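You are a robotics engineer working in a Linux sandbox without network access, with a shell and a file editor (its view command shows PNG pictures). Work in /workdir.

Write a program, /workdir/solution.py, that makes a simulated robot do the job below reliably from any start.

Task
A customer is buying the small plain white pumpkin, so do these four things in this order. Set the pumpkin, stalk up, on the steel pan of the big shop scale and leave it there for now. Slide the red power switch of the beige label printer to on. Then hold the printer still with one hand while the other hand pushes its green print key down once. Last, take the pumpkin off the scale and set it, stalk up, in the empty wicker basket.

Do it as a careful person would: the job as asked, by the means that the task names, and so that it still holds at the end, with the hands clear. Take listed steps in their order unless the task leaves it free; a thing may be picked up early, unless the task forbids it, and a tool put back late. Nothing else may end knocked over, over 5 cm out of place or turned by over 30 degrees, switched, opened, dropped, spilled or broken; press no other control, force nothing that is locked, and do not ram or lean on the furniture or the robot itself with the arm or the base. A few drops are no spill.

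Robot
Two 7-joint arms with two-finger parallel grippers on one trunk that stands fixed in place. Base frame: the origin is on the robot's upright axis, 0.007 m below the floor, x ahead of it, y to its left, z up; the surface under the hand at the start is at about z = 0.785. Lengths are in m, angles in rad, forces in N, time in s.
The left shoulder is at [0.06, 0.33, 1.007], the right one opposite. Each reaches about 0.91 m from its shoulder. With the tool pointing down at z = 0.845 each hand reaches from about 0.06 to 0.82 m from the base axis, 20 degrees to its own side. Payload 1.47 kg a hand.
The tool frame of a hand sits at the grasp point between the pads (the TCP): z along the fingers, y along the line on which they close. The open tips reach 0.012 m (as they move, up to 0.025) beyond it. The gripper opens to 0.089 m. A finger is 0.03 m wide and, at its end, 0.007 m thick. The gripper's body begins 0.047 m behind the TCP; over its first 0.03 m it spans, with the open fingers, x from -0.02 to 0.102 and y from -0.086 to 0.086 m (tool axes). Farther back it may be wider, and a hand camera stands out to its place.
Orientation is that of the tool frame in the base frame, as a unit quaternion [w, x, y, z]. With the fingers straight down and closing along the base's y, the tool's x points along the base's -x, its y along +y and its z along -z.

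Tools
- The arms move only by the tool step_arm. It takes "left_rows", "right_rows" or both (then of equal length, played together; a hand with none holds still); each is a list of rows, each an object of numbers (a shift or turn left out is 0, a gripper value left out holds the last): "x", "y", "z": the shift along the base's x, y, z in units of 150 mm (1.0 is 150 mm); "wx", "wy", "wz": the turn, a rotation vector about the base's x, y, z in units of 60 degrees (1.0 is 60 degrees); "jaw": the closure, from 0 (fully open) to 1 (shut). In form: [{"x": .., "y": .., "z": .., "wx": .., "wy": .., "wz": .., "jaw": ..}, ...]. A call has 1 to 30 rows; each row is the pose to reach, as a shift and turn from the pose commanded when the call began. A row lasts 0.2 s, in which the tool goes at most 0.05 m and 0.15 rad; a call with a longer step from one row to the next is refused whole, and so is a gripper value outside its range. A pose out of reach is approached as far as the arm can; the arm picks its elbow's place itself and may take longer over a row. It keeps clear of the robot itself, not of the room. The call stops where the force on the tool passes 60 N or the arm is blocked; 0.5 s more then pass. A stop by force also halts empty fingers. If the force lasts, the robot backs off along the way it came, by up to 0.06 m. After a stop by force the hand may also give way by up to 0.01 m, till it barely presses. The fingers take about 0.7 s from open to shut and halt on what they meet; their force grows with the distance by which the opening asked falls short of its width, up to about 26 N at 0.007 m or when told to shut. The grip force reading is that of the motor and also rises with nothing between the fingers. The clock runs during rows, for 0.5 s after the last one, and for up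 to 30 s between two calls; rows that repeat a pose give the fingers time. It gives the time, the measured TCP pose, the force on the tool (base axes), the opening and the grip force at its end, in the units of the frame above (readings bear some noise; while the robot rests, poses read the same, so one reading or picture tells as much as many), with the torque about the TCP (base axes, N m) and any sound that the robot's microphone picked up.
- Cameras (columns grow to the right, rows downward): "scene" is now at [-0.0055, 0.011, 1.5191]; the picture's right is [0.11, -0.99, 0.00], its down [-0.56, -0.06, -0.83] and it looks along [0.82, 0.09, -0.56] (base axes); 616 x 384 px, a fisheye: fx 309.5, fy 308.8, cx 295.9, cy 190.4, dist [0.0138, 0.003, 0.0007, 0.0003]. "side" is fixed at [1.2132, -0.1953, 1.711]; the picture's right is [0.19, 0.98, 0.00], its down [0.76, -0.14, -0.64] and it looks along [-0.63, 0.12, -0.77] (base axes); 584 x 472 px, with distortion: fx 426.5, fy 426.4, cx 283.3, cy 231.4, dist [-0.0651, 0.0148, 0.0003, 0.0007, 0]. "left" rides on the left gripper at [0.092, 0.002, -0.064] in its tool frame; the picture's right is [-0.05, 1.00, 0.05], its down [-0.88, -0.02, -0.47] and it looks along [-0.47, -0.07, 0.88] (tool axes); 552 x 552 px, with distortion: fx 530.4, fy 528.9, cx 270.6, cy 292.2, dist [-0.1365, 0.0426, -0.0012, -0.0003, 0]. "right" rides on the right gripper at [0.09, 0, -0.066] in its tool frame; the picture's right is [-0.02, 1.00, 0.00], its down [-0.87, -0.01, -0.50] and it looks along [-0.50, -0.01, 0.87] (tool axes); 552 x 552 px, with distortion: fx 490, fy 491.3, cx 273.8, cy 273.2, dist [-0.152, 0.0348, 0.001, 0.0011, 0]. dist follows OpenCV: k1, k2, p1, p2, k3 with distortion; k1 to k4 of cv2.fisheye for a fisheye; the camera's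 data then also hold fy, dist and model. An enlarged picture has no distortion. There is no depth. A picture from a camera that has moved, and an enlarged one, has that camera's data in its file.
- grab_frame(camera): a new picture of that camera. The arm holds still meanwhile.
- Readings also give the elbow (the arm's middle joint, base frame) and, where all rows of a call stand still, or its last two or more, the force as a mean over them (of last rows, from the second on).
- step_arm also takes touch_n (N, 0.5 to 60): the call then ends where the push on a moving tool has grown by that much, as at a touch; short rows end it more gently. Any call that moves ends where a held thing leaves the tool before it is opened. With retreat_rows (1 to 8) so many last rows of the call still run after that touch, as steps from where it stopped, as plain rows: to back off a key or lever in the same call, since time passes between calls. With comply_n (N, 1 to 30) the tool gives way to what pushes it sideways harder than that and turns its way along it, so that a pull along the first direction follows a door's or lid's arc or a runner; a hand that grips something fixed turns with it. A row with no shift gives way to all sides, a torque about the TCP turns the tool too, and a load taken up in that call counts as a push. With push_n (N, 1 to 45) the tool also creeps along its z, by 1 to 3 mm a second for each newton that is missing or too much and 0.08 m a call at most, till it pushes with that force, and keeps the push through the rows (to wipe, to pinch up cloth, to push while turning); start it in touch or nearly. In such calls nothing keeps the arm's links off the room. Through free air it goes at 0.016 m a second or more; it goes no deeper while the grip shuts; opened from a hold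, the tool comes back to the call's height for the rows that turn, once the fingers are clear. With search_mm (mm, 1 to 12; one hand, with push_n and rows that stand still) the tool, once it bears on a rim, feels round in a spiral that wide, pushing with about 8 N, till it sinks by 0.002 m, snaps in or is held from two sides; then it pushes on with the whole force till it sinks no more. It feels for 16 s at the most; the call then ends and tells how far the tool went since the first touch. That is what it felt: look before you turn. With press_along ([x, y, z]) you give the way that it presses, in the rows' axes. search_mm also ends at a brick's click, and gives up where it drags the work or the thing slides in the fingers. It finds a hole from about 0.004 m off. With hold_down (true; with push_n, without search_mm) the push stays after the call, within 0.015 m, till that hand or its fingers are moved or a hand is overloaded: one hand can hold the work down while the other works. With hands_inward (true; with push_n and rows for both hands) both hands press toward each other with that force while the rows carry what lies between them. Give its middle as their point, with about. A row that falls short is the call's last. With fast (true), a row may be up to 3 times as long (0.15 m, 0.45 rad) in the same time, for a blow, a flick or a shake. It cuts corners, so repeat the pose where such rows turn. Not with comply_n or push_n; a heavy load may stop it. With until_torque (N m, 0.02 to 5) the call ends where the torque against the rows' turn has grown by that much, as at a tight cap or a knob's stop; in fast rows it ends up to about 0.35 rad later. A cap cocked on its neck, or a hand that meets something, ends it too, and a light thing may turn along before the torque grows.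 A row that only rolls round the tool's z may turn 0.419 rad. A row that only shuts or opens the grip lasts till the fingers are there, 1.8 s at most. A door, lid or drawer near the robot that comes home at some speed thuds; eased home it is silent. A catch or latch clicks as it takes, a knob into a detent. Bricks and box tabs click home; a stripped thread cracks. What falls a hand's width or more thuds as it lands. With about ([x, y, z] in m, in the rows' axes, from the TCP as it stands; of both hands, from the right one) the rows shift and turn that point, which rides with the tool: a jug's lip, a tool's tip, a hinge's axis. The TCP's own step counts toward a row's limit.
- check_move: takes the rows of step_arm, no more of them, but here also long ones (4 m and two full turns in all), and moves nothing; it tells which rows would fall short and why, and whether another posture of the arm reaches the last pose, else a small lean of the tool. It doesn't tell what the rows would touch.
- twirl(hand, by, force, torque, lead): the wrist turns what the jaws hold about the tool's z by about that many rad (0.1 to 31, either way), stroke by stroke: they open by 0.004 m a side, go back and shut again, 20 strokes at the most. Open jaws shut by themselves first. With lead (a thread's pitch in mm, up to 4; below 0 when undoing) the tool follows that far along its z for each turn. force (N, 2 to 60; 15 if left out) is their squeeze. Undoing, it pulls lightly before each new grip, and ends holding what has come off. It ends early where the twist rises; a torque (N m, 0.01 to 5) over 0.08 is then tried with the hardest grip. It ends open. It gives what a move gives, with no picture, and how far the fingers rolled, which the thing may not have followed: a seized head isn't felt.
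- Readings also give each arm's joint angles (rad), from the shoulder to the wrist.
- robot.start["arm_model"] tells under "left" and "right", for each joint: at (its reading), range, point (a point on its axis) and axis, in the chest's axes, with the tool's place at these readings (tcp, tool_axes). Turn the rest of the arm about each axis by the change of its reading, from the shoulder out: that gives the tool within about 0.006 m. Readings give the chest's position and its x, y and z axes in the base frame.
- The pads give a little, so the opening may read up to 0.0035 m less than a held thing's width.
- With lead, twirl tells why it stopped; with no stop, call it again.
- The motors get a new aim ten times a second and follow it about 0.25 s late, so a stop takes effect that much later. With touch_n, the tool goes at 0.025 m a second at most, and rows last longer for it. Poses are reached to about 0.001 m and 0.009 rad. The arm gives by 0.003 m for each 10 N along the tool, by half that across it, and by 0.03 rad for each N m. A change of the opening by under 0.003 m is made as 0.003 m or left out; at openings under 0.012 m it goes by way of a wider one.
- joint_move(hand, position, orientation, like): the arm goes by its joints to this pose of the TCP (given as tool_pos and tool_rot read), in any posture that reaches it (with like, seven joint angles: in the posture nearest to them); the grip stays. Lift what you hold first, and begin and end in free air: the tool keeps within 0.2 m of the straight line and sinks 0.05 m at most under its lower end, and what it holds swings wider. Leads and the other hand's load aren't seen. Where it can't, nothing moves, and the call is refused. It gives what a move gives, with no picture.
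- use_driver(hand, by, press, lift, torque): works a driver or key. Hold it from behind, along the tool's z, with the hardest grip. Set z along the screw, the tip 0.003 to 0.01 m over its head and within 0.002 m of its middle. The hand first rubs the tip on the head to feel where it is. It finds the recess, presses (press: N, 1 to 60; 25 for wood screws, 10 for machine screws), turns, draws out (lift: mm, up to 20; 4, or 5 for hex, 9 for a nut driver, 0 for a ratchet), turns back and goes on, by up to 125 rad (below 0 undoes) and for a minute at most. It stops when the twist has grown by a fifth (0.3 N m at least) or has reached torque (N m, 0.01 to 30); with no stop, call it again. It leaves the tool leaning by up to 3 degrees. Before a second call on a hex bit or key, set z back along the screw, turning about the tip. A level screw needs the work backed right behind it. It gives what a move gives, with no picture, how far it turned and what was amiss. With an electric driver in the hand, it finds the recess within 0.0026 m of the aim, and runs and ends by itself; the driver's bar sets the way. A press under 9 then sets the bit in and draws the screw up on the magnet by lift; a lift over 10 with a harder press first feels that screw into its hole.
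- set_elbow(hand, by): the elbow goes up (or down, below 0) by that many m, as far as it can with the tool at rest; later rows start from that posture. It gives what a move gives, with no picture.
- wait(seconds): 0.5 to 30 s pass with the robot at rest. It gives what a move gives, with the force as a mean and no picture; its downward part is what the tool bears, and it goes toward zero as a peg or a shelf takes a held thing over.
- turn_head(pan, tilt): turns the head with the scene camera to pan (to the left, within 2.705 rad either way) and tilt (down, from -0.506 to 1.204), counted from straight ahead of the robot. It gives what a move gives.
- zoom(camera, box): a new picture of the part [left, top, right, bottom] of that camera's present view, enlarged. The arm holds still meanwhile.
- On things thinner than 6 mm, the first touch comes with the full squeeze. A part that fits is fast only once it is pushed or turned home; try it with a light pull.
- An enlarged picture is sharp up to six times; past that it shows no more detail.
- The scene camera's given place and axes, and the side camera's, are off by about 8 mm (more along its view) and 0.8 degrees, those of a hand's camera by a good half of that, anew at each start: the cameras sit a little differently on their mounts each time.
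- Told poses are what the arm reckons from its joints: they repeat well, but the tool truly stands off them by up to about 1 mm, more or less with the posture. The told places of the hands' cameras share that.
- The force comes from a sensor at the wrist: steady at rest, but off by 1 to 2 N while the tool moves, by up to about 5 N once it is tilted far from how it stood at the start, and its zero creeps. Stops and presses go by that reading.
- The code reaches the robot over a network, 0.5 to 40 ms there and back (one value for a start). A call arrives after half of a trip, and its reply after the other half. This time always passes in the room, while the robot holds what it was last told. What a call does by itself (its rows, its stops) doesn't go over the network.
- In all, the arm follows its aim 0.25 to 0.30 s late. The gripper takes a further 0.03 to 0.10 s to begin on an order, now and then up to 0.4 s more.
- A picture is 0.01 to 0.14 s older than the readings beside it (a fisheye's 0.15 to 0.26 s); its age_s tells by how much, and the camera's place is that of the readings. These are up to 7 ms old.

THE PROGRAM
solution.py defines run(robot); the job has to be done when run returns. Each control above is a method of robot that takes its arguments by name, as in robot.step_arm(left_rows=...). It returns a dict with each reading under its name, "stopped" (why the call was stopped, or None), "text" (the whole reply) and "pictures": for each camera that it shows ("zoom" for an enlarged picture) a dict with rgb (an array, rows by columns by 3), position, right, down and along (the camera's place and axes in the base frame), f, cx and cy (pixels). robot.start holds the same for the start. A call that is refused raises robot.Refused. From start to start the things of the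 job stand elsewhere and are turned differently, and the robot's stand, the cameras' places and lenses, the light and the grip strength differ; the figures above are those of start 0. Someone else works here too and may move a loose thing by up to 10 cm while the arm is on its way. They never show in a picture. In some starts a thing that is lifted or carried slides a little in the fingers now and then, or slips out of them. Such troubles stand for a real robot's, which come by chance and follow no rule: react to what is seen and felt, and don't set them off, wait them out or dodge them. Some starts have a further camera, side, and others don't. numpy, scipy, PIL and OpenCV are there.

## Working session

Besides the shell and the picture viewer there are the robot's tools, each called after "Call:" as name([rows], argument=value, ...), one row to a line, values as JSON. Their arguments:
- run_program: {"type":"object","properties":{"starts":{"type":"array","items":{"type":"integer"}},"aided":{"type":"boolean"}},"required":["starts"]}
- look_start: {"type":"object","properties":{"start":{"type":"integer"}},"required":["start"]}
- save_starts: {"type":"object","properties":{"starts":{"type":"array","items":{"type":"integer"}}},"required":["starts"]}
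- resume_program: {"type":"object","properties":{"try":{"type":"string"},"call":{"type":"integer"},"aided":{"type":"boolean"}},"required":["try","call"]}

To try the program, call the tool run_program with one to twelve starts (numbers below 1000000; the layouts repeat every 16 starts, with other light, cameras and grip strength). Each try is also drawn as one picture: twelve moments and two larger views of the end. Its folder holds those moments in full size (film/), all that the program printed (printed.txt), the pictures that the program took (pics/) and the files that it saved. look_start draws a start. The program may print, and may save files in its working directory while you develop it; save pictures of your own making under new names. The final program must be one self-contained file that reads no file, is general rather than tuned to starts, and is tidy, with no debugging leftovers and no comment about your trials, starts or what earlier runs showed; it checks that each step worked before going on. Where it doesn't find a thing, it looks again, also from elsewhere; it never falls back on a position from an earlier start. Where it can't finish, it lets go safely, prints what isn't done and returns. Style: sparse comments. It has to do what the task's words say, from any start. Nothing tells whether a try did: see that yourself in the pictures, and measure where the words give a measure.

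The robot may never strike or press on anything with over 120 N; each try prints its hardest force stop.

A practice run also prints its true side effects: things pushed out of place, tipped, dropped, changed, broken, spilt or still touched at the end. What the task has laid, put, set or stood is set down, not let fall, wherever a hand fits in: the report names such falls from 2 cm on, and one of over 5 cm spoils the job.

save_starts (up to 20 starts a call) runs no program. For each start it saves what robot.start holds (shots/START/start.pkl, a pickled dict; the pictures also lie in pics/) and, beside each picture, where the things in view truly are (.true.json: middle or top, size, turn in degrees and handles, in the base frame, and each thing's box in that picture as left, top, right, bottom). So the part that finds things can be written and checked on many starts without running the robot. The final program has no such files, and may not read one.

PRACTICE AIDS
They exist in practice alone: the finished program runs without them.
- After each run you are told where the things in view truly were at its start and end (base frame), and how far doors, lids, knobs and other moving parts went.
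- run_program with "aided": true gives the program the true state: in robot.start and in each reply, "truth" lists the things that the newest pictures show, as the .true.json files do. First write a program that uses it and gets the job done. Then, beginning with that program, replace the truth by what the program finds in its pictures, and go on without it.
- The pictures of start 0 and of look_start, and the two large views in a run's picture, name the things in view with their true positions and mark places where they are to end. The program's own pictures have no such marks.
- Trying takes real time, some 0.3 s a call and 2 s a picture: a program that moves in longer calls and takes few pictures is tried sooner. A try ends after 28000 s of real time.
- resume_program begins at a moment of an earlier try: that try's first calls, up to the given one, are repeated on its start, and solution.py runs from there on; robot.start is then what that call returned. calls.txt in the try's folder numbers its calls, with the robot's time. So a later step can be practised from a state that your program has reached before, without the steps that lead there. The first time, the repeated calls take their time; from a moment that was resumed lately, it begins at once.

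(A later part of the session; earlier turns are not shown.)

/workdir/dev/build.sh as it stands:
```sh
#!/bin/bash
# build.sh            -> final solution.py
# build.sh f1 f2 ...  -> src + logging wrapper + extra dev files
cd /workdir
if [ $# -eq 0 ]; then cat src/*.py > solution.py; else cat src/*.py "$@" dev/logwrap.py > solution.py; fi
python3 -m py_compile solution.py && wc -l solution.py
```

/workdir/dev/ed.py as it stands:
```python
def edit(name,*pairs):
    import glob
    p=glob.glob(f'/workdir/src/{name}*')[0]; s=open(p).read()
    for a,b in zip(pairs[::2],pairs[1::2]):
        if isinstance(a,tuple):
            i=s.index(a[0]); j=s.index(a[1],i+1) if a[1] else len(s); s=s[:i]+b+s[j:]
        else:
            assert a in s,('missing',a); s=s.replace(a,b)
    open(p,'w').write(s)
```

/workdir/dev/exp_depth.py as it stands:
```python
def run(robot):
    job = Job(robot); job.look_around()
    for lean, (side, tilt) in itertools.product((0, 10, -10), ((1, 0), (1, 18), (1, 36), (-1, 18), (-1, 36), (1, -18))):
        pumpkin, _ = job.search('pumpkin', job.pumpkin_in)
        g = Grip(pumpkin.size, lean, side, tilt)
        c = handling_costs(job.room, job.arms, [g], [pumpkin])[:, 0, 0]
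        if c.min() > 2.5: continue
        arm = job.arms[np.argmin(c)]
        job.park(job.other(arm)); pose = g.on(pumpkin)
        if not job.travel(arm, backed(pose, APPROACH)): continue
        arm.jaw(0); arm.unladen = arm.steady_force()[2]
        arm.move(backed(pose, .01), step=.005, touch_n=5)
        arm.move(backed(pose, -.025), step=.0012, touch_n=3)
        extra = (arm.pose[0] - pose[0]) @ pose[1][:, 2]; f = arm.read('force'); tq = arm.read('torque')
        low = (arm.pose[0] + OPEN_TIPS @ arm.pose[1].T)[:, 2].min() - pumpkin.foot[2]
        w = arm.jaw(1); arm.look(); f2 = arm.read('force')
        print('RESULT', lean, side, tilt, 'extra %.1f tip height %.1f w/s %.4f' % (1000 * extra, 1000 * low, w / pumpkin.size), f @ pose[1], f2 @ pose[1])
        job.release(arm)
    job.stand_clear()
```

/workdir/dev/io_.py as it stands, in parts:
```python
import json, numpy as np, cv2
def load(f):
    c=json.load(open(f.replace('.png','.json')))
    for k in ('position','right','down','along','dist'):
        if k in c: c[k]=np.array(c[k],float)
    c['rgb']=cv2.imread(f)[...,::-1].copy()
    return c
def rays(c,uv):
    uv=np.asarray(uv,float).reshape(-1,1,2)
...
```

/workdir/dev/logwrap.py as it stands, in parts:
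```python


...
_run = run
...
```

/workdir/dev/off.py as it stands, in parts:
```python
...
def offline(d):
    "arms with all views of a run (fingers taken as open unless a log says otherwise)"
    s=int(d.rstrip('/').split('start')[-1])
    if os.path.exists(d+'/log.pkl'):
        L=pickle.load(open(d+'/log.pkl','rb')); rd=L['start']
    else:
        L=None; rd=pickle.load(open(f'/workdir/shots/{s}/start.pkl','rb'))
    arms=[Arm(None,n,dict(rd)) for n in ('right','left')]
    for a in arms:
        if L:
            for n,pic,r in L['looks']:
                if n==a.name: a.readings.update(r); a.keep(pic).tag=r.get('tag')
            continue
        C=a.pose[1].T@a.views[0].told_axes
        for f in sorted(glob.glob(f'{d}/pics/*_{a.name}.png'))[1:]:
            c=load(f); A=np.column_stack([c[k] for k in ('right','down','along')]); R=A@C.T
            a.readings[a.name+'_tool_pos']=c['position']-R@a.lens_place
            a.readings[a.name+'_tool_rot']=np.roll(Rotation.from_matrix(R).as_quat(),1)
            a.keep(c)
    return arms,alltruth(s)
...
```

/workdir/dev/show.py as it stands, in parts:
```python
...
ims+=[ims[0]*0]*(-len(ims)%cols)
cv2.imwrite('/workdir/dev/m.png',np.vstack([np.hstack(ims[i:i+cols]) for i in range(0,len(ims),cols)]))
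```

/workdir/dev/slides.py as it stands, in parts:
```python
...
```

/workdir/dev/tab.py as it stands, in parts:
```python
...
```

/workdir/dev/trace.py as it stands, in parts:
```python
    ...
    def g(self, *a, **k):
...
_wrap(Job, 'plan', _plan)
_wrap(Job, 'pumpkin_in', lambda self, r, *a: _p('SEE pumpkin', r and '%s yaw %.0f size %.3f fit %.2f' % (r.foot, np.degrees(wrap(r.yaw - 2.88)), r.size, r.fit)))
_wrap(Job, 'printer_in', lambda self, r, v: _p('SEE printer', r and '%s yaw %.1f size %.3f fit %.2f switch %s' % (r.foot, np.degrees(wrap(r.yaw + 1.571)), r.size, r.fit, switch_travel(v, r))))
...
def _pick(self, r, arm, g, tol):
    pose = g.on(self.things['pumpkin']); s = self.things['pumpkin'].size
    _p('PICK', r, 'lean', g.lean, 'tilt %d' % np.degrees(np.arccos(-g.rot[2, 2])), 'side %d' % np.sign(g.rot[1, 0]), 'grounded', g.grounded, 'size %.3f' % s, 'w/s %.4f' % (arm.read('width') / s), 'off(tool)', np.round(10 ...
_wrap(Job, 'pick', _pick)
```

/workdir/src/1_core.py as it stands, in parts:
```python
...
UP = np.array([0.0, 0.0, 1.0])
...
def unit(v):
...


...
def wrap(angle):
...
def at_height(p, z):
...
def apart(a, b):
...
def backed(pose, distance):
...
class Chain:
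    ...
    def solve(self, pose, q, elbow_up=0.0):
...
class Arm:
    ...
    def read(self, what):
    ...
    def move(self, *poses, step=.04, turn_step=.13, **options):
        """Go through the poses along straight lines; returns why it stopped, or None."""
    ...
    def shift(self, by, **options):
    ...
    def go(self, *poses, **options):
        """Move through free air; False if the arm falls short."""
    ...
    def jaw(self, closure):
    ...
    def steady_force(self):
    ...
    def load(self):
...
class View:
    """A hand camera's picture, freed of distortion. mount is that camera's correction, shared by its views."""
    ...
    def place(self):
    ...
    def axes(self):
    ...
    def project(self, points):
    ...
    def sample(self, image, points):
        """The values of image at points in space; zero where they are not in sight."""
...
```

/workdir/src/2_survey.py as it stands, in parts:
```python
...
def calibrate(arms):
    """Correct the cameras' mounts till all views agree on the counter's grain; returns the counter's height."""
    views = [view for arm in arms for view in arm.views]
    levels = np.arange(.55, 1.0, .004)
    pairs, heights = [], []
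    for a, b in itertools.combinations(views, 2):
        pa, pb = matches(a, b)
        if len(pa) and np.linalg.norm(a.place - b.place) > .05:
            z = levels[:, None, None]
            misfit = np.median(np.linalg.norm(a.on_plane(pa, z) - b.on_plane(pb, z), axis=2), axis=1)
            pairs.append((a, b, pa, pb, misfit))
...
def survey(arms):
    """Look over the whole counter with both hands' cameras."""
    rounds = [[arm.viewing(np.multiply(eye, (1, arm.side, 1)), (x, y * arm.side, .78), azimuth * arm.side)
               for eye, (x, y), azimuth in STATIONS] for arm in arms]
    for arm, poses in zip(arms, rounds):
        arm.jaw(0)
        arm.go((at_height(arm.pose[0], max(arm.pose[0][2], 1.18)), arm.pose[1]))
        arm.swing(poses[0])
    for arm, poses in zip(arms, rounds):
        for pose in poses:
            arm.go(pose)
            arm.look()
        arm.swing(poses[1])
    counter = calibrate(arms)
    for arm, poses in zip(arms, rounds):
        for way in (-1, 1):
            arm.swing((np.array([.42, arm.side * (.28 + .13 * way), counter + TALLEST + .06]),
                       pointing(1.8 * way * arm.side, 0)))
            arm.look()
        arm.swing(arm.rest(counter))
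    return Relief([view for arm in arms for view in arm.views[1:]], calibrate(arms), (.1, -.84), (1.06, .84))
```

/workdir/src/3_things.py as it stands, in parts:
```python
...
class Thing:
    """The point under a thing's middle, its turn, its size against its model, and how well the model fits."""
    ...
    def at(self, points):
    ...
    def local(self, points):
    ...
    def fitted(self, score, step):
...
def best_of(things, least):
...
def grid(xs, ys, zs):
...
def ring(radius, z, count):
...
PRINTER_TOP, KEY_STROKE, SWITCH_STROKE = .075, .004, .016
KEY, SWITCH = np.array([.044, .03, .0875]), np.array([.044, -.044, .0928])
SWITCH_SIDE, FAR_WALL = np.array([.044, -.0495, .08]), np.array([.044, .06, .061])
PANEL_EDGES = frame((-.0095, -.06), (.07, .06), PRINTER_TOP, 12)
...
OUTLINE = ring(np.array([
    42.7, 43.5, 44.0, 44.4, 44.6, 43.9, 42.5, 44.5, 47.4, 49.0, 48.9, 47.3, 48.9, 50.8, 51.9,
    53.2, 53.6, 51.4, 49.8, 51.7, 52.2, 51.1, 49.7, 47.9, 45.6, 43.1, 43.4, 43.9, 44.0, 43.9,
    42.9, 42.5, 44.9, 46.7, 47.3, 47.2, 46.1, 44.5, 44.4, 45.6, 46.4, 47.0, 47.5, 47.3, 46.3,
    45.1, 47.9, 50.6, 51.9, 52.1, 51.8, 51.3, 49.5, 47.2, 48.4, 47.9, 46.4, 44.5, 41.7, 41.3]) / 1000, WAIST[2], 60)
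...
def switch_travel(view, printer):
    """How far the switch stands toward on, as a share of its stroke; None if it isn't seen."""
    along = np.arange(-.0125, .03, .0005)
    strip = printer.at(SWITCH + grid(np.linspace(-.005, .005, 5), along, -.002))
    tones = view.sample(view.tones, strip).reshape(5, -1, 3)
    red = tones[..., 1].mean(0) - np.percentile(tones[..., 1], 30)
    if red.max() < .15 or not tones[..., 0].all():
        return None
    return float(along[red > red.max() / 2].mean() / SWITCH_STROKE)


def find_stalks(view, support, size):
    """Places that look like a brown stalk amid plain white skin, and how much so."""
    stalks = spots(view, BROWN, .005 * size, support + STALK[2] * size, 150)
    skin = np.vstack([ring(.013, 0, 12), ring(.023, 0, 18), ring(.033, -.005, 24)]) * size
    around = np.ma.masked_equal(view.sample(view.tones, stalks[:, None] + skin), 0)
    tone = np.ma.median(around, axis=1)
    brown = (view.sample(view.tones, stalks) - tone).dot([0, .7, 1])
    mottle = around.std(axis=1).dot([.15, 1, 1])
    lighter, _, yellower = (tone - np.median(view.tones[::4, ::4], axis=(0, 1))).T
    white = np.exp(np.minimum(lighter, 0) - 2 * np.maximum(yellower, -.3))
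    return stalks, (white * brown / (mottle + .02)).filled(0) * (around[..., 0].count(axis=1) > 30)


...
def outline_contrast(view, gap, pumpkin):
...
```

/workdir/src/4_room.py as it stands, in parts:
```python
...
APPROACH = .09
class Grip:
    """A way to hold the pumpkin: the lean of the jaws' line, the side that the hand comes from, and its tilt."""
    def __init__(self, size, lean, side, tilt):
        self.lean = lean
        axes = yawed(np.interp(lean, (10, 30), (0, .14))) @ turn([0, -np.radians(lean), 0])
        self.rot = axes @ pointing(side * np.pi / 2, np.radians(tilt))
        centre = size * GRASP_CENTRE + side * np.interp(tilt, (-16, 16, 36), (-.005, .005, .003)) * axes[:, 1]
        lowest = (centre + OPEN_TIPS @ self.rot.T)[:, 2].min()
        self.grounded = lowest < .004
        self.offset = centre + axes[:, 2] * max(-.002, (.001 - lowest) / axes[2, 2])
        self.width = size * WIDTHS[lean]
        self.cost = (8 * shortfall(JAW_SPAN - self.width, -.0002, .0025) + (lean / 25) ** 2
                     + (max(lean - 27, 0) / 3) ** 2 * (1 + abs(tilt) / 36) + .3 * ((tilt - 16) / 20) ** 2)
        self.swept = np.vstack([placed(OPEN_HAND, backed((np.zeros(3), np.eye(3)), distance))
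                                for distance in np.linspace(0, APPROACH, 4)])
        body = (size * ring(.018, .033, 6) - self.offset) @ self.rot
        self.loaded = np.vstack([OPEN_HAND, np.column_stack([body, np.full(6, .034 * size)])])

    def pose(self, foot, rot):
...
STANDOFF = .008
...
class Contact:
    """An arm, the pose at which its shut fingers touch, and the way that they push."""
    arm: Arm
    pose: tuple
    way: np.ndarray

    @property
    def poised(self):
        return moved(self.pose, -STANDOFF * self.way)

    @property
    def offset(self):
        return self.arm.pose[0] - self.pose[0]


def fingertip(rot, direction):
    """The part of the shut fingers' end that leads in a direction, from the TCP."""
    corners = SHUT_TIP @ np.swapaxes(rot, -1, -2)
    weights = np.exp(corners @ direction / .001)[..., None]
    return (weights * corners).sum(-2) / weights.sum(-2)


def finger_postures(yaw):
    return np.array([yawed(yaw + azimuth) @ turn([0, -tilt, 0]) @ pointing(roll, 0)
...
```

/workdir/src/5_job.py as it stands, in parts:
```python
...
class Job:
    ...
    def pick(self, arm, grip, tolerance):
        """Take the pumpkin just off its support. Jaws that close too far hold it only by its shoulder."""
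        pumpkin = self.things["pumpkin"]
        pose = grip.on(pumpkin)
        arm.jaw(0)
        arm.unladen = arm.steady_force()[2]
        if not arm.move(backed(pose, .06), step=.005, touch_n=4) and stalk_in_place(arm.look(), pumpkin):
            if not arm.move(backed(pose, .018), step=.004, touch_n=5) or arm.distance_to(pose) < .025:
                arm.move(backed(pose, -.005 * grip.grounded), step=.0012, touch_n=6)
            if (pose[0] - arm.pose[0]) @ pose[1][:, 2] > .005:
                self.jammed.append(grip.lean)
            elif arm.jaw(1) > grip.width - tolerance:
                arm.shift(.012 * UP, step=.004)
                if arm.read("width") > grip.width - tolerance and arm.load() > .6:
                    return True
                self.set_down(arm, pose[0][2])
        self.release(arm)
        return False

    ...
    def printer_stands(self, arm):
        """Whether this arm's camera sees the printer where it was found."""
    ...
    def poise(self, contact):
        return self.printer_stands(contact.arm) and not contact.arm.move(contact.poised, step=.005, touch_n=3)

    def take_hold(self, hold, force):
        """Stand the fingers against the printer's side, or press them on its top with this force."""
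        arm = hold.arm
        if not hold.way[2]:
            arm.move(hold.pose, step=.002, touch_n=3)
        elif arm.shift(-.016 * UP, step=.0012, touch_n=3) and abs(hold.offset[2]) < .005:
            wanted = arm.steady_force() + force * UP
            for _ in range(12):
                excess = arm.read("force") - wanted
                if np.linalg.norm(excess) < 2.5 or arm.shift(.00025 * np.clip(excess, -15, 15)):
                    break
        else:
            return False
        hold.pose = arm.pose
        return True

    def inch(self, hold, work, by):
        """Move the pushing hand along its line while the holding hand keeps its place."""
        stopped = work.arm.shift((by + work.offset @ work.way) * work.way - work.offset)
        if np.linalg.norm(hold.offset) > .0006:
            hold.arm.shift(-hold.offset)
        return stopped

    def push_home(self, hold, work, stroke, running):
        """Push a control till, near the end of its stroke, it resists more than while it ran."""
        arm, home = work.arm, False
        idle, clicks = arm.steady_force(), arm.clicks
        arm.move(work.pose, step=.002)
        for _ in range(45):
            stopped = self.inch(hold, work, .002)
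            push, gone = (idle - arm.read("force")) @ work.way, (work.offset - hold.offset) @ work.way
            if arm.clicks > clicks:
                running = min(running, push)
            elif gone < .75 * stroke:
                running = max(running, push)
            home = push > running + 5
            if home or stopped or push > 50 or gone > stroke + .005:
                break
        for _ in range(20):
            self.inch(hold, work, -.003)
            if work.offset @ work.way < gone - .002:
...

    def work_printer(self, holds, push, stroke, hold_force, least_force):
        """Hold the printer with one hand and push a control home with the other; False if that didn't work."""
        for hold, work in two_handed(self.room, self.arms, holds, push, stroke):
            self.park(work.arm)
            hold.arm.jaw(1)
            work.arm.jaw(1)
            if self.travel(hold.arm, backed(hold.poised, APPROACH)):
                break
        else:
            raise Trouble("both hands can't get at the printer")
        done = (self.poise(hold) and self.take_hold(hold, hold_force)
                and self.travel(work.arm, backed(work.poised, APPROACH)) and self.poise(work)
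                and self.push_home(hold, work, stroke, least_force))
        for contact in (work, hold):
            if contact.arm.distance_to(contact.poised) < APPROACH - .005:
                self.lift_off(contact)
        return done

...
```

```bash
cd /workdir/dev && python3 - <<'E'
from ed import edit
edit('4',
'''        self.grounded = lowest < .004
        self.offset = centre + axes[:, 2] * max(-.002, (.001 - lowest) / axes[2, 2])
''','''        self.offset = centre + axes[:, 2] * (.001 - lowest) / axes[2, 2]
''',
'.3 * ((tilt - 16) / 20) ** 2)','.6 * ((tilt - 8) / 20) ** 2)')
edit('3','FAR_WALL = np.array([.044, -.0495, .08]), np.array([.044, .06, .061])','FAR_WALL = np.array([.044, -.0495, .08]), np.array([.044, .063, .061])',
('    along = np.arange(-.0125','def find_stalks'),'''    along = np.arange(-.01, .03, .0005)
    tones = view.sample(view.tones, printer.at(SWITCH + grid(np.linspace(-.005, .005, 5), along, -.002)))
    red = np.ma.masked_equal(tones[:, 1], 0).reshape(5, -1).mean(0)
    red = (red - red.min()).filled(0)
    knob = along[red > max(red.max() / 2, .15)]
    return float(knob.mean() / SWITCH_STROKE) if 16 < len(knob) < 40 else None


''')
edit('2','''        arm.jaw(0)
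        arm.go((at''','''        arm.views.clear()
        arm.jaw(0)
        arm.go((at''','arm.views[1:]]','arm.views]')
edit('5','-.005 * grip.grounded','-.005',
('    def take_hold(','    def work_printer('),'''    def take_hold(self, hold, force):
        """Stand the fingers against the printer's side, or press them on its top with this force."""
        arm = hold.arm
        if not hold.way[2]:
            arm.move(hold.pose, step=.002, touch_n=3)
        elif arm.shift(-.016 * UP, step=.0012, touch_n=3) and abs(hold.offset[2]) < .005:
            for _ in range(12):
                if hold.ease(force):
                    break
        else:
            return False
        hold.pose = arm.pose
        return True

    def push_home(self, hold, work, stroke, running):
        """Push a control till, late in its stroke, it resists more than while it ran."""
        arm, clicks = work.arm, work.arm.clicks
        arm.move(work.pose, step=.002)
        for _ in range(45):
            stopped = arm.shift((.002 + work.offset @ work.way) * work.way - work.offset)
            push, gone = -work.force @ work.way, (work.offset - hold.offset) @ work.way
            if arm.clicks > clicks:
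                running = min(running, push)
            elif gone < .55 * stroke:
                running = max(running, push)
            if push > running + 5:
                return True
            if stopped or np.linalg.norm(work.force) > 50 or gone > stroke + .006:
                break
            if np.linalg.norm(hold.offset) > .0015:
                hold.arm.shift(-hold.offset)
        return arm.clicks > clicks

    def let_go(self, hold, work):
        """Take the strain off both hands together where they oppose each other, then draw them away."""
        for contacts in [(work, hold)] if hold.way @ work.way < -.5 else [(work,), (hold,)]:
            contacts = [contact for contact in contacts if contact.idle is not None]
            for _ in range(15):
                if all([contact.ease(0) for contact in contacts]):
                    break
            for contact in contacts:
                contact.arm.shift(-STANDOFF * contact.way, step=.003)
                contact.arm.move(backed(contact.arm.pose, APPROACH), step=.02)

''',
'''        return self.printer_stands(contact.arm) and not contact.arm.move(contact.poised, step=.005, touch_n=3)
''','''        if not self.printer_stands(contact.arm):
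            return False
        contact.idle = contact.arm.steady_force()
        return not contact.arm.move(contact.poised, step=.005, touch_n=3)
''',
('''        for contact in (work, hold):
            if contact.arm.dist''','        return done'),'        self.let_go(hold, work)\n')
edit('4','''    way: np.ndarray

''','''    way: np.ndarray
    idle: np.ndarray = None

''','''        return self.arm.pose[0] - self.pose[0]
''','''        return self.arm.pose[0] - self.pose[0]

    @property
    def force(self):
        return self.arm.read("force") - self.idle

    def ease(self, push):
        """A step toward pushing this hard and not at all sideways; True once that holds."""
        excess = self.force + push * self.way
        return np.linalg.norm(excess) < 2.5 or self.arm.shift(.0003 * excess / max(1, np.linalg.norm(excess) / 15))
''')
s=open('trace.py').read(); s=s.replace("'grounded', g.grounded, ",""); open('trace.py','w').write(s)
E
cd ..; dev/build.sh dev/trace.py
```

```text
1375 solution.py
```

Call:
run_program(starts=[37,40,13,38])

```text
start 37: the program ran to its end; ended at 410 s after 265 calls; force stops 0; side effects: none; picture: runs/021_start37/film.png
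truly, at the start (base frame, m): white pumpkin middle [0.57, -0.172, 0.748], turned 150.0 degrees; shop scale pan top [0.845, -0.082, 0.817], turned -85.0 degrees; power switch of the label printer middle [0.403, -0.035, 0.798], slid to -0.0 (shut 0.0, open 0.015); label printer middle [0.351, -0.062, 0.754], turned 163.0 degrees; print key middle [0.336, -0.014, 0.797], slid to -0.0 (shut 0.0, open 0.004); basket top [0.338, 0.381, 0.727], turned -90.0 degrees; rubber stamp middle [0.528, 0.29, 0.756], turned -61.0 degrees; ink pad middle [0.536, 0.152, 0.726], turned -85.0 degrees; lid of the label printer middle [0.336, -0.109, 0.794], turned to -0.0 degrees (shut 0.0, open 105.0); wicker basket middle [0.338, 0.381, 0.775], turned -90.0 degrees; lid of the ink pad middle [0.603, 0.159, 0.721], turned to 180.0 degrees (shut 0.0, open 180.0); sponge middle [0.648, 0.349, 0.734]; order card middle [0.577, 0.015, 0.719], turned -96.0 degrees; enamel mug middle [0.606, 0.462, 0.757], turned -10.0 degrees
truly, at the end (base frame, m): white pumpkin middle [0.331, 0.381, 0.756], turned 137.0 degrees; shop scale pan top [0.845, -0.082, 0.817], turned -85.0 degrees; power switch of the label printer middle [0.386, -0.027, 0.798], slid to 0.015 (shut 0.0, open 0.015); label printer middle [0.348, -0.06, 0.754], turned 164.0 degrees; print key middle [0.332, -0.012, 0.797], slid to -0.0 (shut 0.0, open 0.004); basket top [0.338, 0.381, 0.727], turned -90.0 degrees; lid middle [0.577, 0.689, 0.819], turned -78.0 degrees
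truly, parts that move: power switch of the label printer slides from 0 (shut) to 15 (open) mm: -0 at the start, -0 to 15 on the way, 15 at the end; print key slides from 0 (shut) to 4 (open) mm: -0 at the start, -0 to 3.7 on the way, -0 at the end; lid of the label printer turns from 0 (shut) to 105 (open) degrees: -0 at the start, -0 to -0 on the way, -0 at the end; lid of the ink pad turns from 0 (shut) to 180 (open) degrees: 180 at the start, 180 to 180 on the way, 180 at the end; shop scale tare button slides from 0 (shut) to 2 (open) mm: -0 at the start, -0 to -0 on the way, -0 at the end
Done.

start 40: the program ran to its end; ended at 437 s after 269 calls; force stops 0; side effects: none; picture: runs/021_start40/film.png
truly, at the start (base frame, m): white pumpkin middle [0.325, -0.16, 0.755], turned -4.0 degrees; shop scale pan top [0.825, -0.07, 0.825], turned -84.0 degrees; power switch of the label printer middle [0.363, -0.007, 0.805], slid to 0.0 (shut 0.0, open 0.015); label printer middle [0.319, 0.035, 0.761], turned 91.0 degrees; print key middle [0.361, 0.065, 0.804], slid to -0.0 (shut 0.0, open 0.004); basket top [0.329, 0.312, 0.733], turned 96.0 degrees; onion squash middle [0.517, -0.369, 0.787], turned -41.0 degrees; shop scale tare button middle [0.676, -0.143, 0.786], slid to -0.0 (shut 0.0, open 0.002); wicker basket middle [0.329, 0.312, 0.782], turned 96.0 degrees; rubber stamp middle [0.521, 0.267, 0.762], turned -26.0 degrees; lid of the label printer middle [0.269, 0.034, 0.801], turned to -0.0 degrees (shut 0.0, open 105.0); ink pad middle [0.542, 0.162, 0.732], turned -86.0 degrees; order card middle [0.552, 0.026, 0.725], turned -95.0 degrees; striped squash middle [0.687, -0.362, 0.762], turned -28.0 degrees; sponge middle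 [0.546, 0.357, 0.741]; price ticket middle [0.724, -0.248, 0.725], turned -4.0 degrees
truly, at the end (base frame, m): white pumpkin middle [0.331, 0.313, 0.763], turned -15.0 degrees; shop scale pan top [0.825, -0.07, 0.825], turned -84.0 degrees; power switch of the label printer middle [0.362, 0.009, 0.805], slid to 0.0152 (shut 0.0, open 0.015); label printer middle [0.319, 0.035, 0.761], turned 92.0 degrees; print key middle [0.36, 0.065, 0.804], slid to -0.0 (shut 0.0, open 0.004); basket top [0.329, 0.312, 0.733], turned 96.0 degrees; lid middle [0.581, 0.715, 0.826], turned -82.0 degrees
truly, parts that move: power switch of the label printer slides from 0 (shut) to 15 (open) mm: 0 at the start, 0 to 15.2 on the way, 15.2 at the end; print key slides from 0 (shut) to 4 (open) mm: -0 at the start, -0 to 3.8 on the way, -0 at the end; shop scale tare button slides from 0 (shut) to 2 (open) mm: -0 at the start, -0 to -0 on the way, -0 at the end; lid of the label printer turns from 0 (shut) to 105 (open) degrees: -0 at the start, -0 to -0 on the way, -0 at the end; lid of the ink pad turns from 0 (shut) to 180 (open) degrees: 180 at the start, 180 to 180 on the way, 180 at the end
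Done.

start 13: the program ran to its end; ended at 457 s after 281 calls; force stops 0; side effects: none; picture: runs/021_start13/film.png
truly, at the start (base frame, m): white pumpkin middle [0.35, -0.344, 0.744], turned 169.0 degrees; shop scale pan top [0.81, -0.154, 0.813], turned -86.0 degrees; power switch of the label printer middle [0.369, -0.124, 0.794], slid to -0.0 (shut 0.0, open 0.015); label printer middle [0.317, -0.094, 0.75], turned 105.0 degrees; print key middle [0.35, -0.056, 0.793], slid to -0.0 (shut 0.0, open 0.004); basket top [0.347, 0.282, 0.722], turned -86.0 degrees; lid of the label printer middle [0.27, -0.107, 0.79], turned to -0.0 degrees (shut 0.0, open 105.0); rubber stamp middle [0.511, 0.203, 0.751], turned -54.0 degrees; wicker basket middle [0.347, 0.282, 0.771], turned -86.0 degrees; lid middle [0.508, -0.528, 0.814], turned -136.0 degrees; ink pad middle [0.584, 0.115, 0.722], turned -57.0 degrees; order card middle [0.545, -0.048, 0.715], turned -97.0 degrees
truly, at the end (base frame, m): white pumpkin middle [0.345, 0.283, 0.752], turned 166.0 degrees; shop scale pan top [0.81, -0.154, 0.813], turned -86.0 degrees; power switch of the label printer middle [0.367, -0.105, 0.794], slid to 0.015 (shut 0.0, open 0.015); label printer middle [0.319, -0.091, 0.75], turned 108.0 degrees; print key middle [0.35, -0.052, 0.793], slid to -0.0 (shut 0.0, open 0.004); basket top [0.347, 0.282, 0.722], turned -86.0 degrees; lid middle [0.508, -0.528, 0.814], turned -136.0 degrees; seed tub middle [0.508, -0.528, 0.765], turned -136.0 degrees
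truly, parts that move: power switch of the label printer slides from 0 (shut) to 15 (open) mm: -0 at the start, -0 to 15 on the way, 15 at the end; print key slides from 0 (shut) to 4 (open) mm: -0 at the start, -0 to 3.7 on the way, -0 at the end; lid of the label printer turns from 0 (shut) to 105 (open) degrees: -0 at the start, -0 to -0 on the way, -0 at the end; shop scale tare button slides from 0 (shut) to 2 (open) mm: -0 at the start, -0 to -0 on the way, -0 at the end; lid of the ink pad turns from 0 (shut) to 180 (open) degrees: 180 at the start, 180 to 180 on the way, 180 at the end
Done.

start 38: the program ran to its end; ended at 430 s after 272 calls; force stops 0; side effects: none; picture: runs/021_start38/film.png
truly, at the start (base frame, m): white pumpkin middle [0.275, -0.325, 0.815], turned -92.0 degrees; shop scale pan top [0.87, -0.114, 0.891], turned -96.0 degrees; power switch of the label printer middle [0.401, 0.128, 0.869], slid to 0.0 (shut 0.0, open 0.016); label printer middle [0.426, 0.068, 0.821], turned -112.0 degrees; print key middle [0.373, 0.057, 0.868], slid to -0.0 (shut 0.0, open 0.004); basket top [0.417, 0.455, 0.791], turned -92.0 degrees; lid of the label printer middle [0.476, 0.049, 0.865], turned to -0.0 degrees (shut 0.0, open 105.0); wicker basket middle [0.417, 0.455, 0.845], turned -92.0 degrees; rubber stamp middle [0.612, 0.327, 0.823], turned -64.0 degrees
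truly, at the end (base frame, m): white pumpkin middle [0.415, 0.42, 0.823], turned -147.0 degrees; shop scale pan top [0.87, -0.114, 0.891], turned -96.0 degrees; power switch of the label printer middle [0.395, 0.113, 0.869], slid to 0.0164 (shut 0.0, open 0.016); label printer middle [0.427, 0.068, 0.821], turned -112.0 degrees; print key middle [0.373, 0.057, 0.868], slid to -0.0 (shut 0.0, open 0.004); basket top [0.417, 0.455, 0.791], turned -92.0 degrees; wicker basket middle [0.417, 0.455, 0.845], turned -92.0 degrees
truly, parts that move: power switch of the label printer slides from 0 (shut) to 16 (open) mm: 0 at the start, 0 to 16.4 on the way, 16.4 at the end; print key slides from 0 (shut) to 4 (open) mm: -0 at the start, -0 to 4.1 on the way, -0 at the end; lid of the label printer turns from 0 (shut) to 105 (open) degrees: -0 at the start, -0 to -0 on the way, -0 at the end; shop scale tare button slides from 0 (shut) to 2 (open) mm: -0 at the start, -0 to -0 on the way, -0 at the end; lid of the ink pad turns from 0 (shut) to 180 (open) degrees: 180 at the start, 180 to 180 on the way, 180 at the end
Done.
```

```bash
cd /workdir && python3 dev/slides.py 'runs/021*/trace.txt'; grep -h -B2 "left the tool" runs/021*/trace.txt | cut -c1-200; awk '/SEE printer/{n++} n==3' runs/021_start37/trace.txt | cut -c1-130 | grep -v "follow_route\|jaw" | head -40
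```

```text
021_start13  | lean -10 tilt 20 SLIP [0.0799] | lean -10 tilt 20 dz 1.6 [0.0799] | lean -10 tilt 20 dz 2.2 [0.0805]
021_start37  | lean 0 tilt 26 dz 4.0 [0.0804, 0.0799] | lean -10 tilt 28 dz 1.5 [0.0804]
021_start38  | lean 26 tilt 31 SLIP [0.0859] | lean 26 tilt 27 dz 1.2 [0.0859, 0.0857] | lean 26 tilt 36 dz 2.1 [0.0864, 0.0852]
021_start40  | lean 16 tilt 23 dz 2.3 [0.0816] | lean 10 tilt 20 dz 1.3 [0.082]
 144.3 r carry<bring_pumpkin 4  p [ 0.3525 -0.3362  0.7743] F [-0.3 -0.1 -2.7] w 0.0799 oF [-0.  0. -0.] j3 -0.2  
 145.0 r carry<bring_pumpkin 1  p [ 0.3535 -0.3359  0.7749] F [-0.2  0.2 -2.4] w 0.0799 oF [-0.  0. -0.] j3 -0.2  
 147.1 r carry<bring_pumpkin 22  p [ 0.4225 -0.3061  0.7921] F [-0.3  0.  -0.4] w 0.0 oF [-0.  0. -0.] j3 -0.1  STOP stopped in row 6 (right hand): the held thing left the tool; the commanded pose is 
--
 122.5 r carry<bring_pumpkin 4  p [ 0.2661 -0.3254  0.8555] F [ 0.6 -0.1 -1.8] w 0.0859 oF [-0. -0. -0.] j3 0.0  
 123.2 r carry<bring_pumpkin 1  p [ 0.2674 -0.3251  0.855 ] F [ 0.7  0.  -2. ] w 0.0859 oF [ 0. -0. -0.] j3 0.0  
 124.6 r carry<bring_pumpkin 22  p [ 0.3117 -0.3094  0.9004] F [ 0.4 -0.2  0.5] w 0.0 oF [ 0. -0. -0.] j3 0.1  STOP stopped in row 4 (right hand): the held thing left the tool; the commanded pose is n
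SEE printer [ 0.3479 -0.0601  0.7188] yaw 164.3 size 0.936 fit 1.78 switch 0.9531250000000011
STANDS right True fit 1.36 [ 0.002   0.0006 -0.0009]
 266.4 r steady_force<poise 4  p [ 0.3772 -0.0913  0.9067] F [ 0.1  0.  -0.6] w 0.0 oF [1. 0. 0.] j3 0.3  
 270.6 r poise<work_printer 18 {'touch_n': 3} p [ 0.386  -0.0623  0.8226] F [-0.1 -0.1 -0.3] w 0.0 oF [ 1.  0. -0.] j3 0.4  
 273.2 r take_hold<work_printer 14 {'touch_n': 3} p [ 0.3865 -0.063   0.8139] F [ 0.1  0.  -0.3] w 0.0 oF [ 1.  0. -0.] j3 0.4  TO
 274.0 r ease<take_hold 1  p [ 0.3866 -0.0629  0.8138] F [-3.9 -2.5  8.8] w 0.0 oF [ 1.  0. -0.] j3 0.4  
 274.8 r ease<take_hold 1  p [ 0.3866 -0.063   0.8138] F [-3.5 -1.8 10. ] w 0.0 oF [ 0.  0. -0.] j3 0.4  
 275.6 r ease<take_hold 1  p [ 0.3865 -0.0631  0.8138] F [-0.1 -1.7 12.1] w 0.0 oF [ 0.  0. -0.] j3 0.4  
STANDS left True fit 1.08 [-0.0005  0.002   0.0003]
 286.0 l steady_force<poise 4  p [0.3152 0.0312 0.9142] F [ 0.6  0.4 -0.4] w 0.0 oF [-1. -2. 12.] j3 -0.1  
 290.1 l poise<work_printer 18 {'touch_n': 3} p [ 0.326  -0.0146  0.8379] F [ 0.1  0.1 -0.2] w 0.0 oF [-0. -2. 12.] j3 -0.2  
 291.7 l push_home<work_printer 5  p [ 0.3272 -0.015   0.8301] F [ 0.4 -0.3 -0.7] w 0.0 oF [-0. -2. 12.] j3 -0.2  
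 292.5 l push_home<work_printer 1  p [ 0.3268 -0.0142  0.8284] F [ 0.9 -0.5  0.4] w 0.0 oF [-2. -2. 12.] j3 -0.2  
 293.3 l push_home<work_printer 1  p [ 0.3266 -0.0144  0.8265] F [0.9 0.1 1.6] w 0.0 oF [-2. -2. 14.] j3 -0.2 heard: click 
 294.1 l push_home<work_printer 1  p [ 0.3267 -0.0142  0.8248] F [1.7 1.6 3.7] w 0.0 oF [-2. -2. 12.] j3 -0.2  
 294.8 l push_home<work_printer 1  p [ 0.3267 -0.0143  0.8243] F [-0.7  4.5  8.9] w 0.0 oF [-0. -2. 12.] j3 -0.2  
 295.6 l ease<let_go 1  p [ 0.3267 -0.0142  0.8251] F [0.7 0.6 2.8] w 0.0 oF [-0. -2. 12.] j3 -0.2  
 296.5 l ease<let_go 1  p [ 0.3262 -0.014   0.8261] F [ 1.1 -0.5  1.7] w 0.0 oF [-0. -2. 12.] j3 -0.2  
 297.7 l let_go<work_printer 3  p [ 0.3259 -0.0139  0.8335] F [ 0.5 -0.1 -0.1] w 0.0 oF [-2. -1. 11.] j3 -0.2  
 299.3 l let_go<work_printer 5  p [0.3151 0.0313 0.9106] F [ 0.5  0.3 -0.2] w 0.0 oF [ 0. -2. 12.] j3 -0.1  
 300.0 r ease<let_go 1  p [ 0.3862 -0.0634  0.8138] F [1.  1.5 3.4] w 0.0 oF [ 0.  0. -0.] j3 0.4  
 300.8 r ease<let_go 1  p [ 0.3858 -0.0635  0.8136] F [0.7 1.2 2.3] w 0.0 oF [ 1.  0. -0.] j3 0.4  
 301.7 r ease<let_go 1  p [ 0.3853 -0.0638  0.8136] F [0.4 1.  1.4] w 0.0 oF [ 0.  0. -0.] j3 0.4  
 302.9 r let_go<work_printer 3  p [ 0.3848 -0.0641  0.8207] F [-0.1  0.  -0.5] w 0.0 oF [ 0.  0. -0.] j3 0.4  
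 304.5 r let_go<work_printer 5  p [ 0.3761 -0.0943  0.9052] F [-0.3  0.1 -0.3] w 0.0 oF [ 1.  0. -0.] j3 0.3  
SEE pumpkin [ 0.8077 -0.1202  0.8191] yaw 121 size 0.930 fit 0.95
PLAN right lean -10 tilt 28 grasp [ 0.8128 -0.1173  0.8449] side 1 to [0.3398 0.386  0.7531] top 0.903
 327.5 r steady_force<pick 4  p [ 0.7778 -0.142   0.9231] F [ 0.   0.1 -0.5] w 0.0888 oF [ 1. -0. -0.] j3 0.3  
 329.3 r pick<bring_pumpkin 6 {'touch_n': 4} p [ 0.789  -0.1344  0.8987] F [-0.1  0.2 -0.2] w 0.0888 oF [ 0. -0. -0.] j3 0.3  
 333.2 r pick<bring_pumpkin 11 {'touch_n': 5} p [ 0.8062 -0.1221  0.8603] F [-0.2  0.  -0.4] w 0.0888 oF [ 1.  0. -0.] j3 0.3  
 337.6 r pick<bring_pumpkin 19 {'touch_n': 6} p [ 0.815  -0.1163  0.8431] F [-1.2 -1.   2.8] w 0.0893 oF [ 1.  0. -0.] j3 0.3  
 341.3 r pick<bring_pumpkin 3  p [ 0.8145 -0.1159  0.8532] F [ 0.  0. -3.] w 0.0804 oF [ 1. -0. -0.] j3 0.3  
 342.7 r steady_force<load 4  p [ 0.8145 -0.1159  0.853 ] F [-0.1 -0.2 -2.8] w 0.0804 oF [ 1.  0. -0.] j3 0.3  
PICK True lean -10 tilt 28 side 1 size 0.930 w/s 0.0864 off(tool) [ 5.3 -2.3 -6. ] grip 27.6
 344.8 r carry<bring_pumpkin 4  p [ 0.8128 -0.1172  0.8795] F [ 0.   0.5 -2.4] w 0.0804 oF [ 1.  0. -0.] j3 0.3  
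 345.6 r carry<bring_pumpkin 1  p [ 0.813  -0.1172  0.8792] F [ 0.1  0.2 -2.8] w 0.0804 oF [ 1.  0. -0.] j3 0.3  
 350.9 r carry<bring_pumpkin 22  p [0.6118 0.0957 0.8867] F [ 0.2 -0.3 -2.4] w 0.0804 oF [ 1.  0. -0.] j3 0.2  
 356.1 r carry<bring_pumpkin 22  p [0.413  0.3087 0.8922] F [ 0.5 -0.1 -2.7] w 0.0804 oF [ 1.  0. -0.] j3 0.1  
 358.8 r carry<bring_pumpkin 10  p [0.3404 0.3858 0.7979] F [ 0.2  0.  -3.1] w 0.0804 oF [ 1.  0. -0.] j3 0.0  
 359.8 r carry<bring_pumpkin 2 {'touch_n': 5} p [0.3387 0.3862 0.7889] F [ 0.2 -0.2 -2.6] w 0.0804 oF [ 1.  0. -0.] j3 -0.0  
```

```bash
cd /workdir && cat > dev/crops.py <<'E'
"crops.py rundir x y z [first look index] : crops around a place from all looks that see it"
from off import *
ims=[]
a=sys.argv[1:]
while a:
    d,x,y,z,i0=a[:5]; a=a[5:]; P=np.array([x,y,z],float); L=pickle.load(open(d+'/log.pkl','rb')); c=[]
    for i,(n,pic,r) in enumerate(L['looks']):
        if i<int(i0): continue
        v=View(pic,L['mounts'][n=='left']); u=v.project(P); dist=np.linalg.norm(v.place-P); h=.08*v.lens[0,0]/dist
        if (u>h*.6).all() and (u<600-h*.6).all():
            im=cv2.resize(cv2.getRectSubPix(v.rgb,(int(2*h),int(2*h)),tuple(map(float,u))),(260,260))[...,::-1].copy()
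            cv2.putText(im,'#%d %.2f a%d'%(i,dist,np.degrees(np.arccos((v.place-P)[2]/dist))),(3,14),0,.45,(0,0,255)); c.append((dist,i,im))
    ims+=[im for _,_,im in sorted(c)[:6]]
ims+=[ims[0]*0]*(-len(ims)%6)
cv2.imwrite('/workdir/dev/m.png',np.vstack([np.hstack(ims[i:i+6]) for i in range(0,len(ims),6)]))
E
cd dev; python3 crops.py ../runs/019_start46 .426 -.118 .821 34 ../runs/017_start37 .458 -.038 .748 118 ../runs/017_start40 .50 .19 .765 30
```

```text
(no output)
```

View /workdir/dev/m.png

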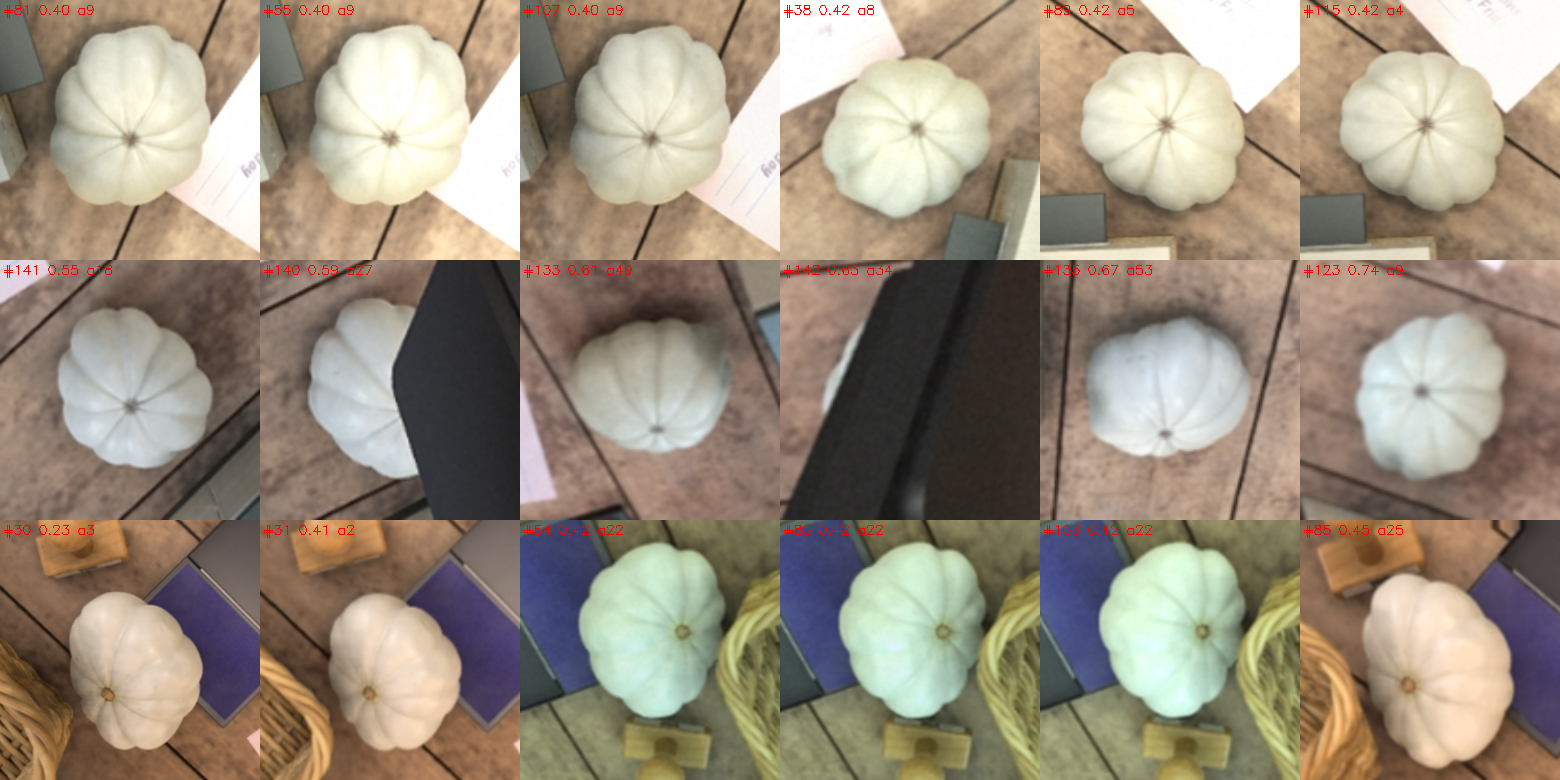

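```bash
cd /workdir/dev && cat > t21.py <<'E'
from off import *
from scipy.spatial import ConvexHull
H=np.load('hull_local.npy'); print(H.shape,H.min(0),H.max(0))
img=np.full((500,1500,3),255,np.uint8)
def draw(pts,k,c):
    for x,y in pts: cv2.circle(img,(int(250+500*k+x*4000),int(400-y*4000)),1,c,-1)
draw(H[:,[0,2]],0,(150,150,150)); draw(H[:,[1,2]],1,(150,150,150)); draw(H[:,:2]+[0,.035],2,(150,150,150))
for lean in (0,10,16,22,26,30):
  for side,tilt in ((1,0),(1,18),(-1,18)):
    g=Grip(1.0,lean,side,tilt); o=''
    for dz in (0,.003,.006,.009,.012,.016,.02):
        Q=(H-[0,0,dz]-g.offset)@g.rot; m=(abs(Q[:,0])<.014)&(Q[:,2]<.0115)
        hi,lo=Q[m][np.argmax(Q[m,1])],Q[m][np.argmin(Q[m,1])]
        if dz==0: o+='%s %s '%(np.int32(hi[[0,2]]*1000),np.int32(lo[[0,2]]*1000)); 
        o+=' %.1f'%(1000*(hi[1]-lo[1]))
    print(lean,side,tilt,o)
    if lean in(26,) and tilt==0:
        for s in(1,-1): draw((g.offset+np.array([(0,s*.0445,z) for z in np.linspace(-.03,.012,80)])@g.rot.T)[:,[0,2]],0,(0,0,255))
cv2.imwrite('m.png',img)
E
python3 t21.py
```

```text
(23749, 3) [-0.0449 -0.0486  0.    ] [0.0438 0.0524 0.0692]
0 1 0 [  1 -20] [ -9 -22]  88.7 88.7 88.7 88.7 88.7 88.7 88.7
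0 1 18 [  2 -16] [ -8 -22]  88.7 88.7 88.7 88.7 88.7 88.7 88.5
0 -1 18 [ 10 -16] [ -1 -17]  88.7 88.7 88.7 88.7 88.7 88.7 88.7
10 1 0 [ 7 -9] [  9 -16]  88.4 88.4 88.4 88.4 88.4 88.4 88.4
10 1 18 [ 3 -3] [  7 -10]  88.4 88.4 88.4 88.4 88.4 88.4 88.1
10 -1 18 [ -9 -15] [-10  -8]  88.4 88.4 88.4 88.4 88.4 88.3 88.0
16 1 0 [5 0] [ -9 -14]  87.5 87.5 87.5 87.5 87.3 87.2 86.2
16 1 18 [0 4] [-10 -14]  87.5 87.5 87.5 87.3 87.2 86.8 85.7
16 -1 18 [ 8 -8] [-11   1]  87.5 87.5 87.5 87.5 87.3 86.9 86.2
22 1 0 [3 3] [-5 -5]  86.7 86.7 86.7 86.5 85.8 85.0 83.3
22 1 18 [-3  7] [-9 -4]  86.7 86.7 86.5 85.9 85.3 84.1 81.5
22 -1 18 [ 1 -1] [-10   5]  86.7 86.7 86.7 86.5 85.8 84.9 82.3
26 1 0 [ 2 10] [-10  -6]  86.1 86.0 85.6 85.1 84.0 82.8 80.0
26 1 18 [ 0 11] [-8 -3]  85.9 85.5 85.1 84.3 83.5 81.1 79.2
26 -1 18 [6 0] [-11  11]  86.1 85.8 85.3 84.9 84.0 81.7 79.5
30 1 0 [5 9] [-2  1]  85.1 84.8 83.9 82.8 81.3 79.5 77.9
30 1 18 [-5 11] [-8  2]  84.5 83.9 83.2 81.7 80.3 78.4 76.4
30 -1 18 [-3  4] [-12  10]  85.0 84.4 83.5 82.4 80.7 78.9 76.4
```

View /workdir/dev/m.png

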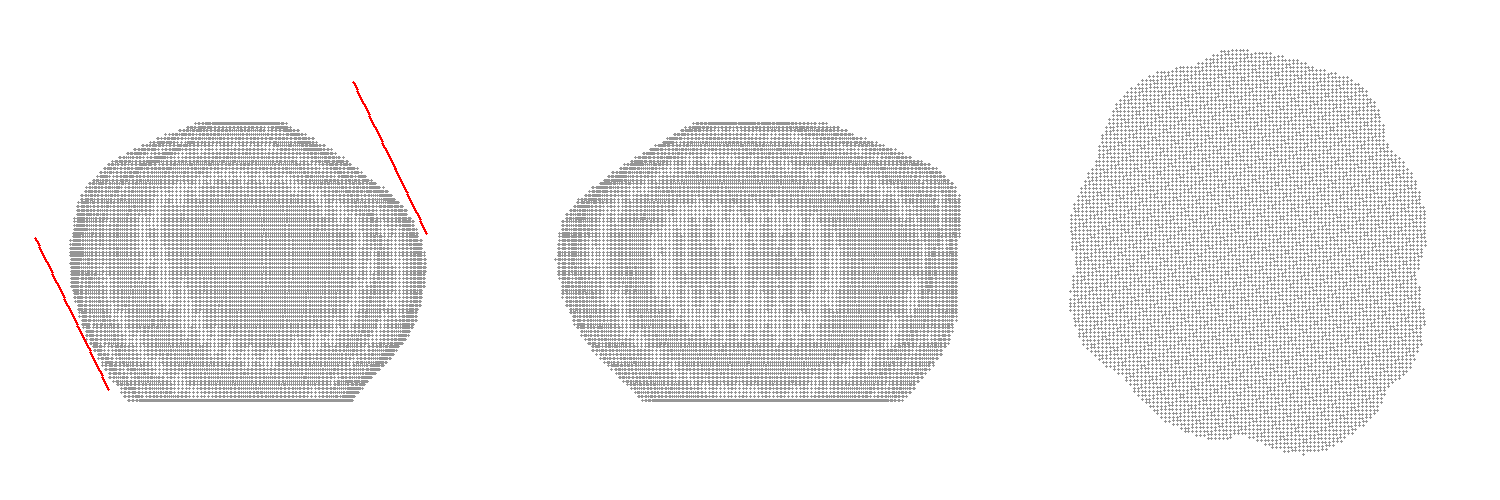

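```bash
cd /workdir/dev && cat > t22.py <<'E'
import off
from off import *
M=np.array([1,-1,1])
off.PUMPKIN_EDGES=(OUTLINE*M-[0,0,.008],ring(1,0,60)*M); off.STALK=np.array([0,0,.058])
for d,P,ids,s in (('../runs/019_start46',(.426,-.118,.821),(81,38,82,115,55),1.03),('../runs/017_start37',(.458,-.038,.748),(141,123,133,136),.938)):
    L=pickle.load(open(d+'/log.pkl','rb')); z=L['counter']; A=np.zeros((3,3)); b=np.zeros(3); best=None
    for i,(n,pic,r) in enumerate(L['looks']):
        if i<min(ids)-4: continue
        v=View(pic,L['mounts'][n=='left'])
        if v.place[2]-z<.2: continue
        st,lk=find_stalks(v,z,s); k=np.argmax(lk*(np.linalg.norm(st[:,:2]-P[:2],axis=1)<.02))
        if apart(st[k],P)<.02 and lk[k]>.5:
            u=unit(st[k]-v.place); Q=np.eye(3)-np.outer(u,u); A+=Q; b+=Q@v.place
            if i in ids:
                def score(gap,t): return np.tanh(outline_contrast(v,gap,t)/.25).mean()
                f=best_of((Thing(at_height(P,z),y,s).fitted(partial(score,.0018),.002) for y in np.arange(0,6.28,.15)),-1).fitted(partial(score,.0009),.0005)
                on,*of=(outline_contrast(v,.0009,replace(f,size=f.size*k)) for k in (1,.94,1.06))
                print(i,'likeness %.1f (best other %.1f)'%(lk[k],np.delete(lk,k).max()),f.foot,'yaw %.0f size %.3f fit %.2f'%(np.degrees(wrap(f.yaw)),f.size,np.mean(on>sum(of))),f.local(st[k]))
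                best=best or f
    print('scar',best.local(np.linalg.solve(A,b)))
E
python3 t22.py
```

```text
38 likeness 3.3 (best other 6.3) [ 0.4252 -0.1141  0.7889] yaw -173 size 1.032 fit 0.78 [-0.0004  0.0039  0.0579]
55 likeness 3.0 (best other 7.6) [ 0.4247 -0.1147  0.7889] yaw -174 size 1.023 fit 0.87 [-0.0013  0.0028  0.0584]
81 likeness 2.8 (best other 7.0) [ 0.4249 -0.1147  0.7889] yaw -174 size 1.028 fit 0.83 [-0.0015  0.0037  0.0581]
82 likeness 2.9 (best other 5.3) [ 0.4268 -0.1292  0.7889] yaw -19 size 1.012 fit 0.40 [-0.0065  0.0164  0.059 ]
115 likeness 3.9 (best other 7.4) [ 0.425  -0.1147  0.7889] yaw -173 size 1.035 fit 0.78 [-0.0011  0.0024  0.0577]
scar [-0.0009  0.0029  0.0624]
141 likeness 1.7 (best other 3.4) [ 0.4573 -0.0394  0.7189] yaw -71 size 0.966 fit 0.63 [-0.0025  0.0006  0.0563]
scar [-0.0012  0.0012  0.0604]
```

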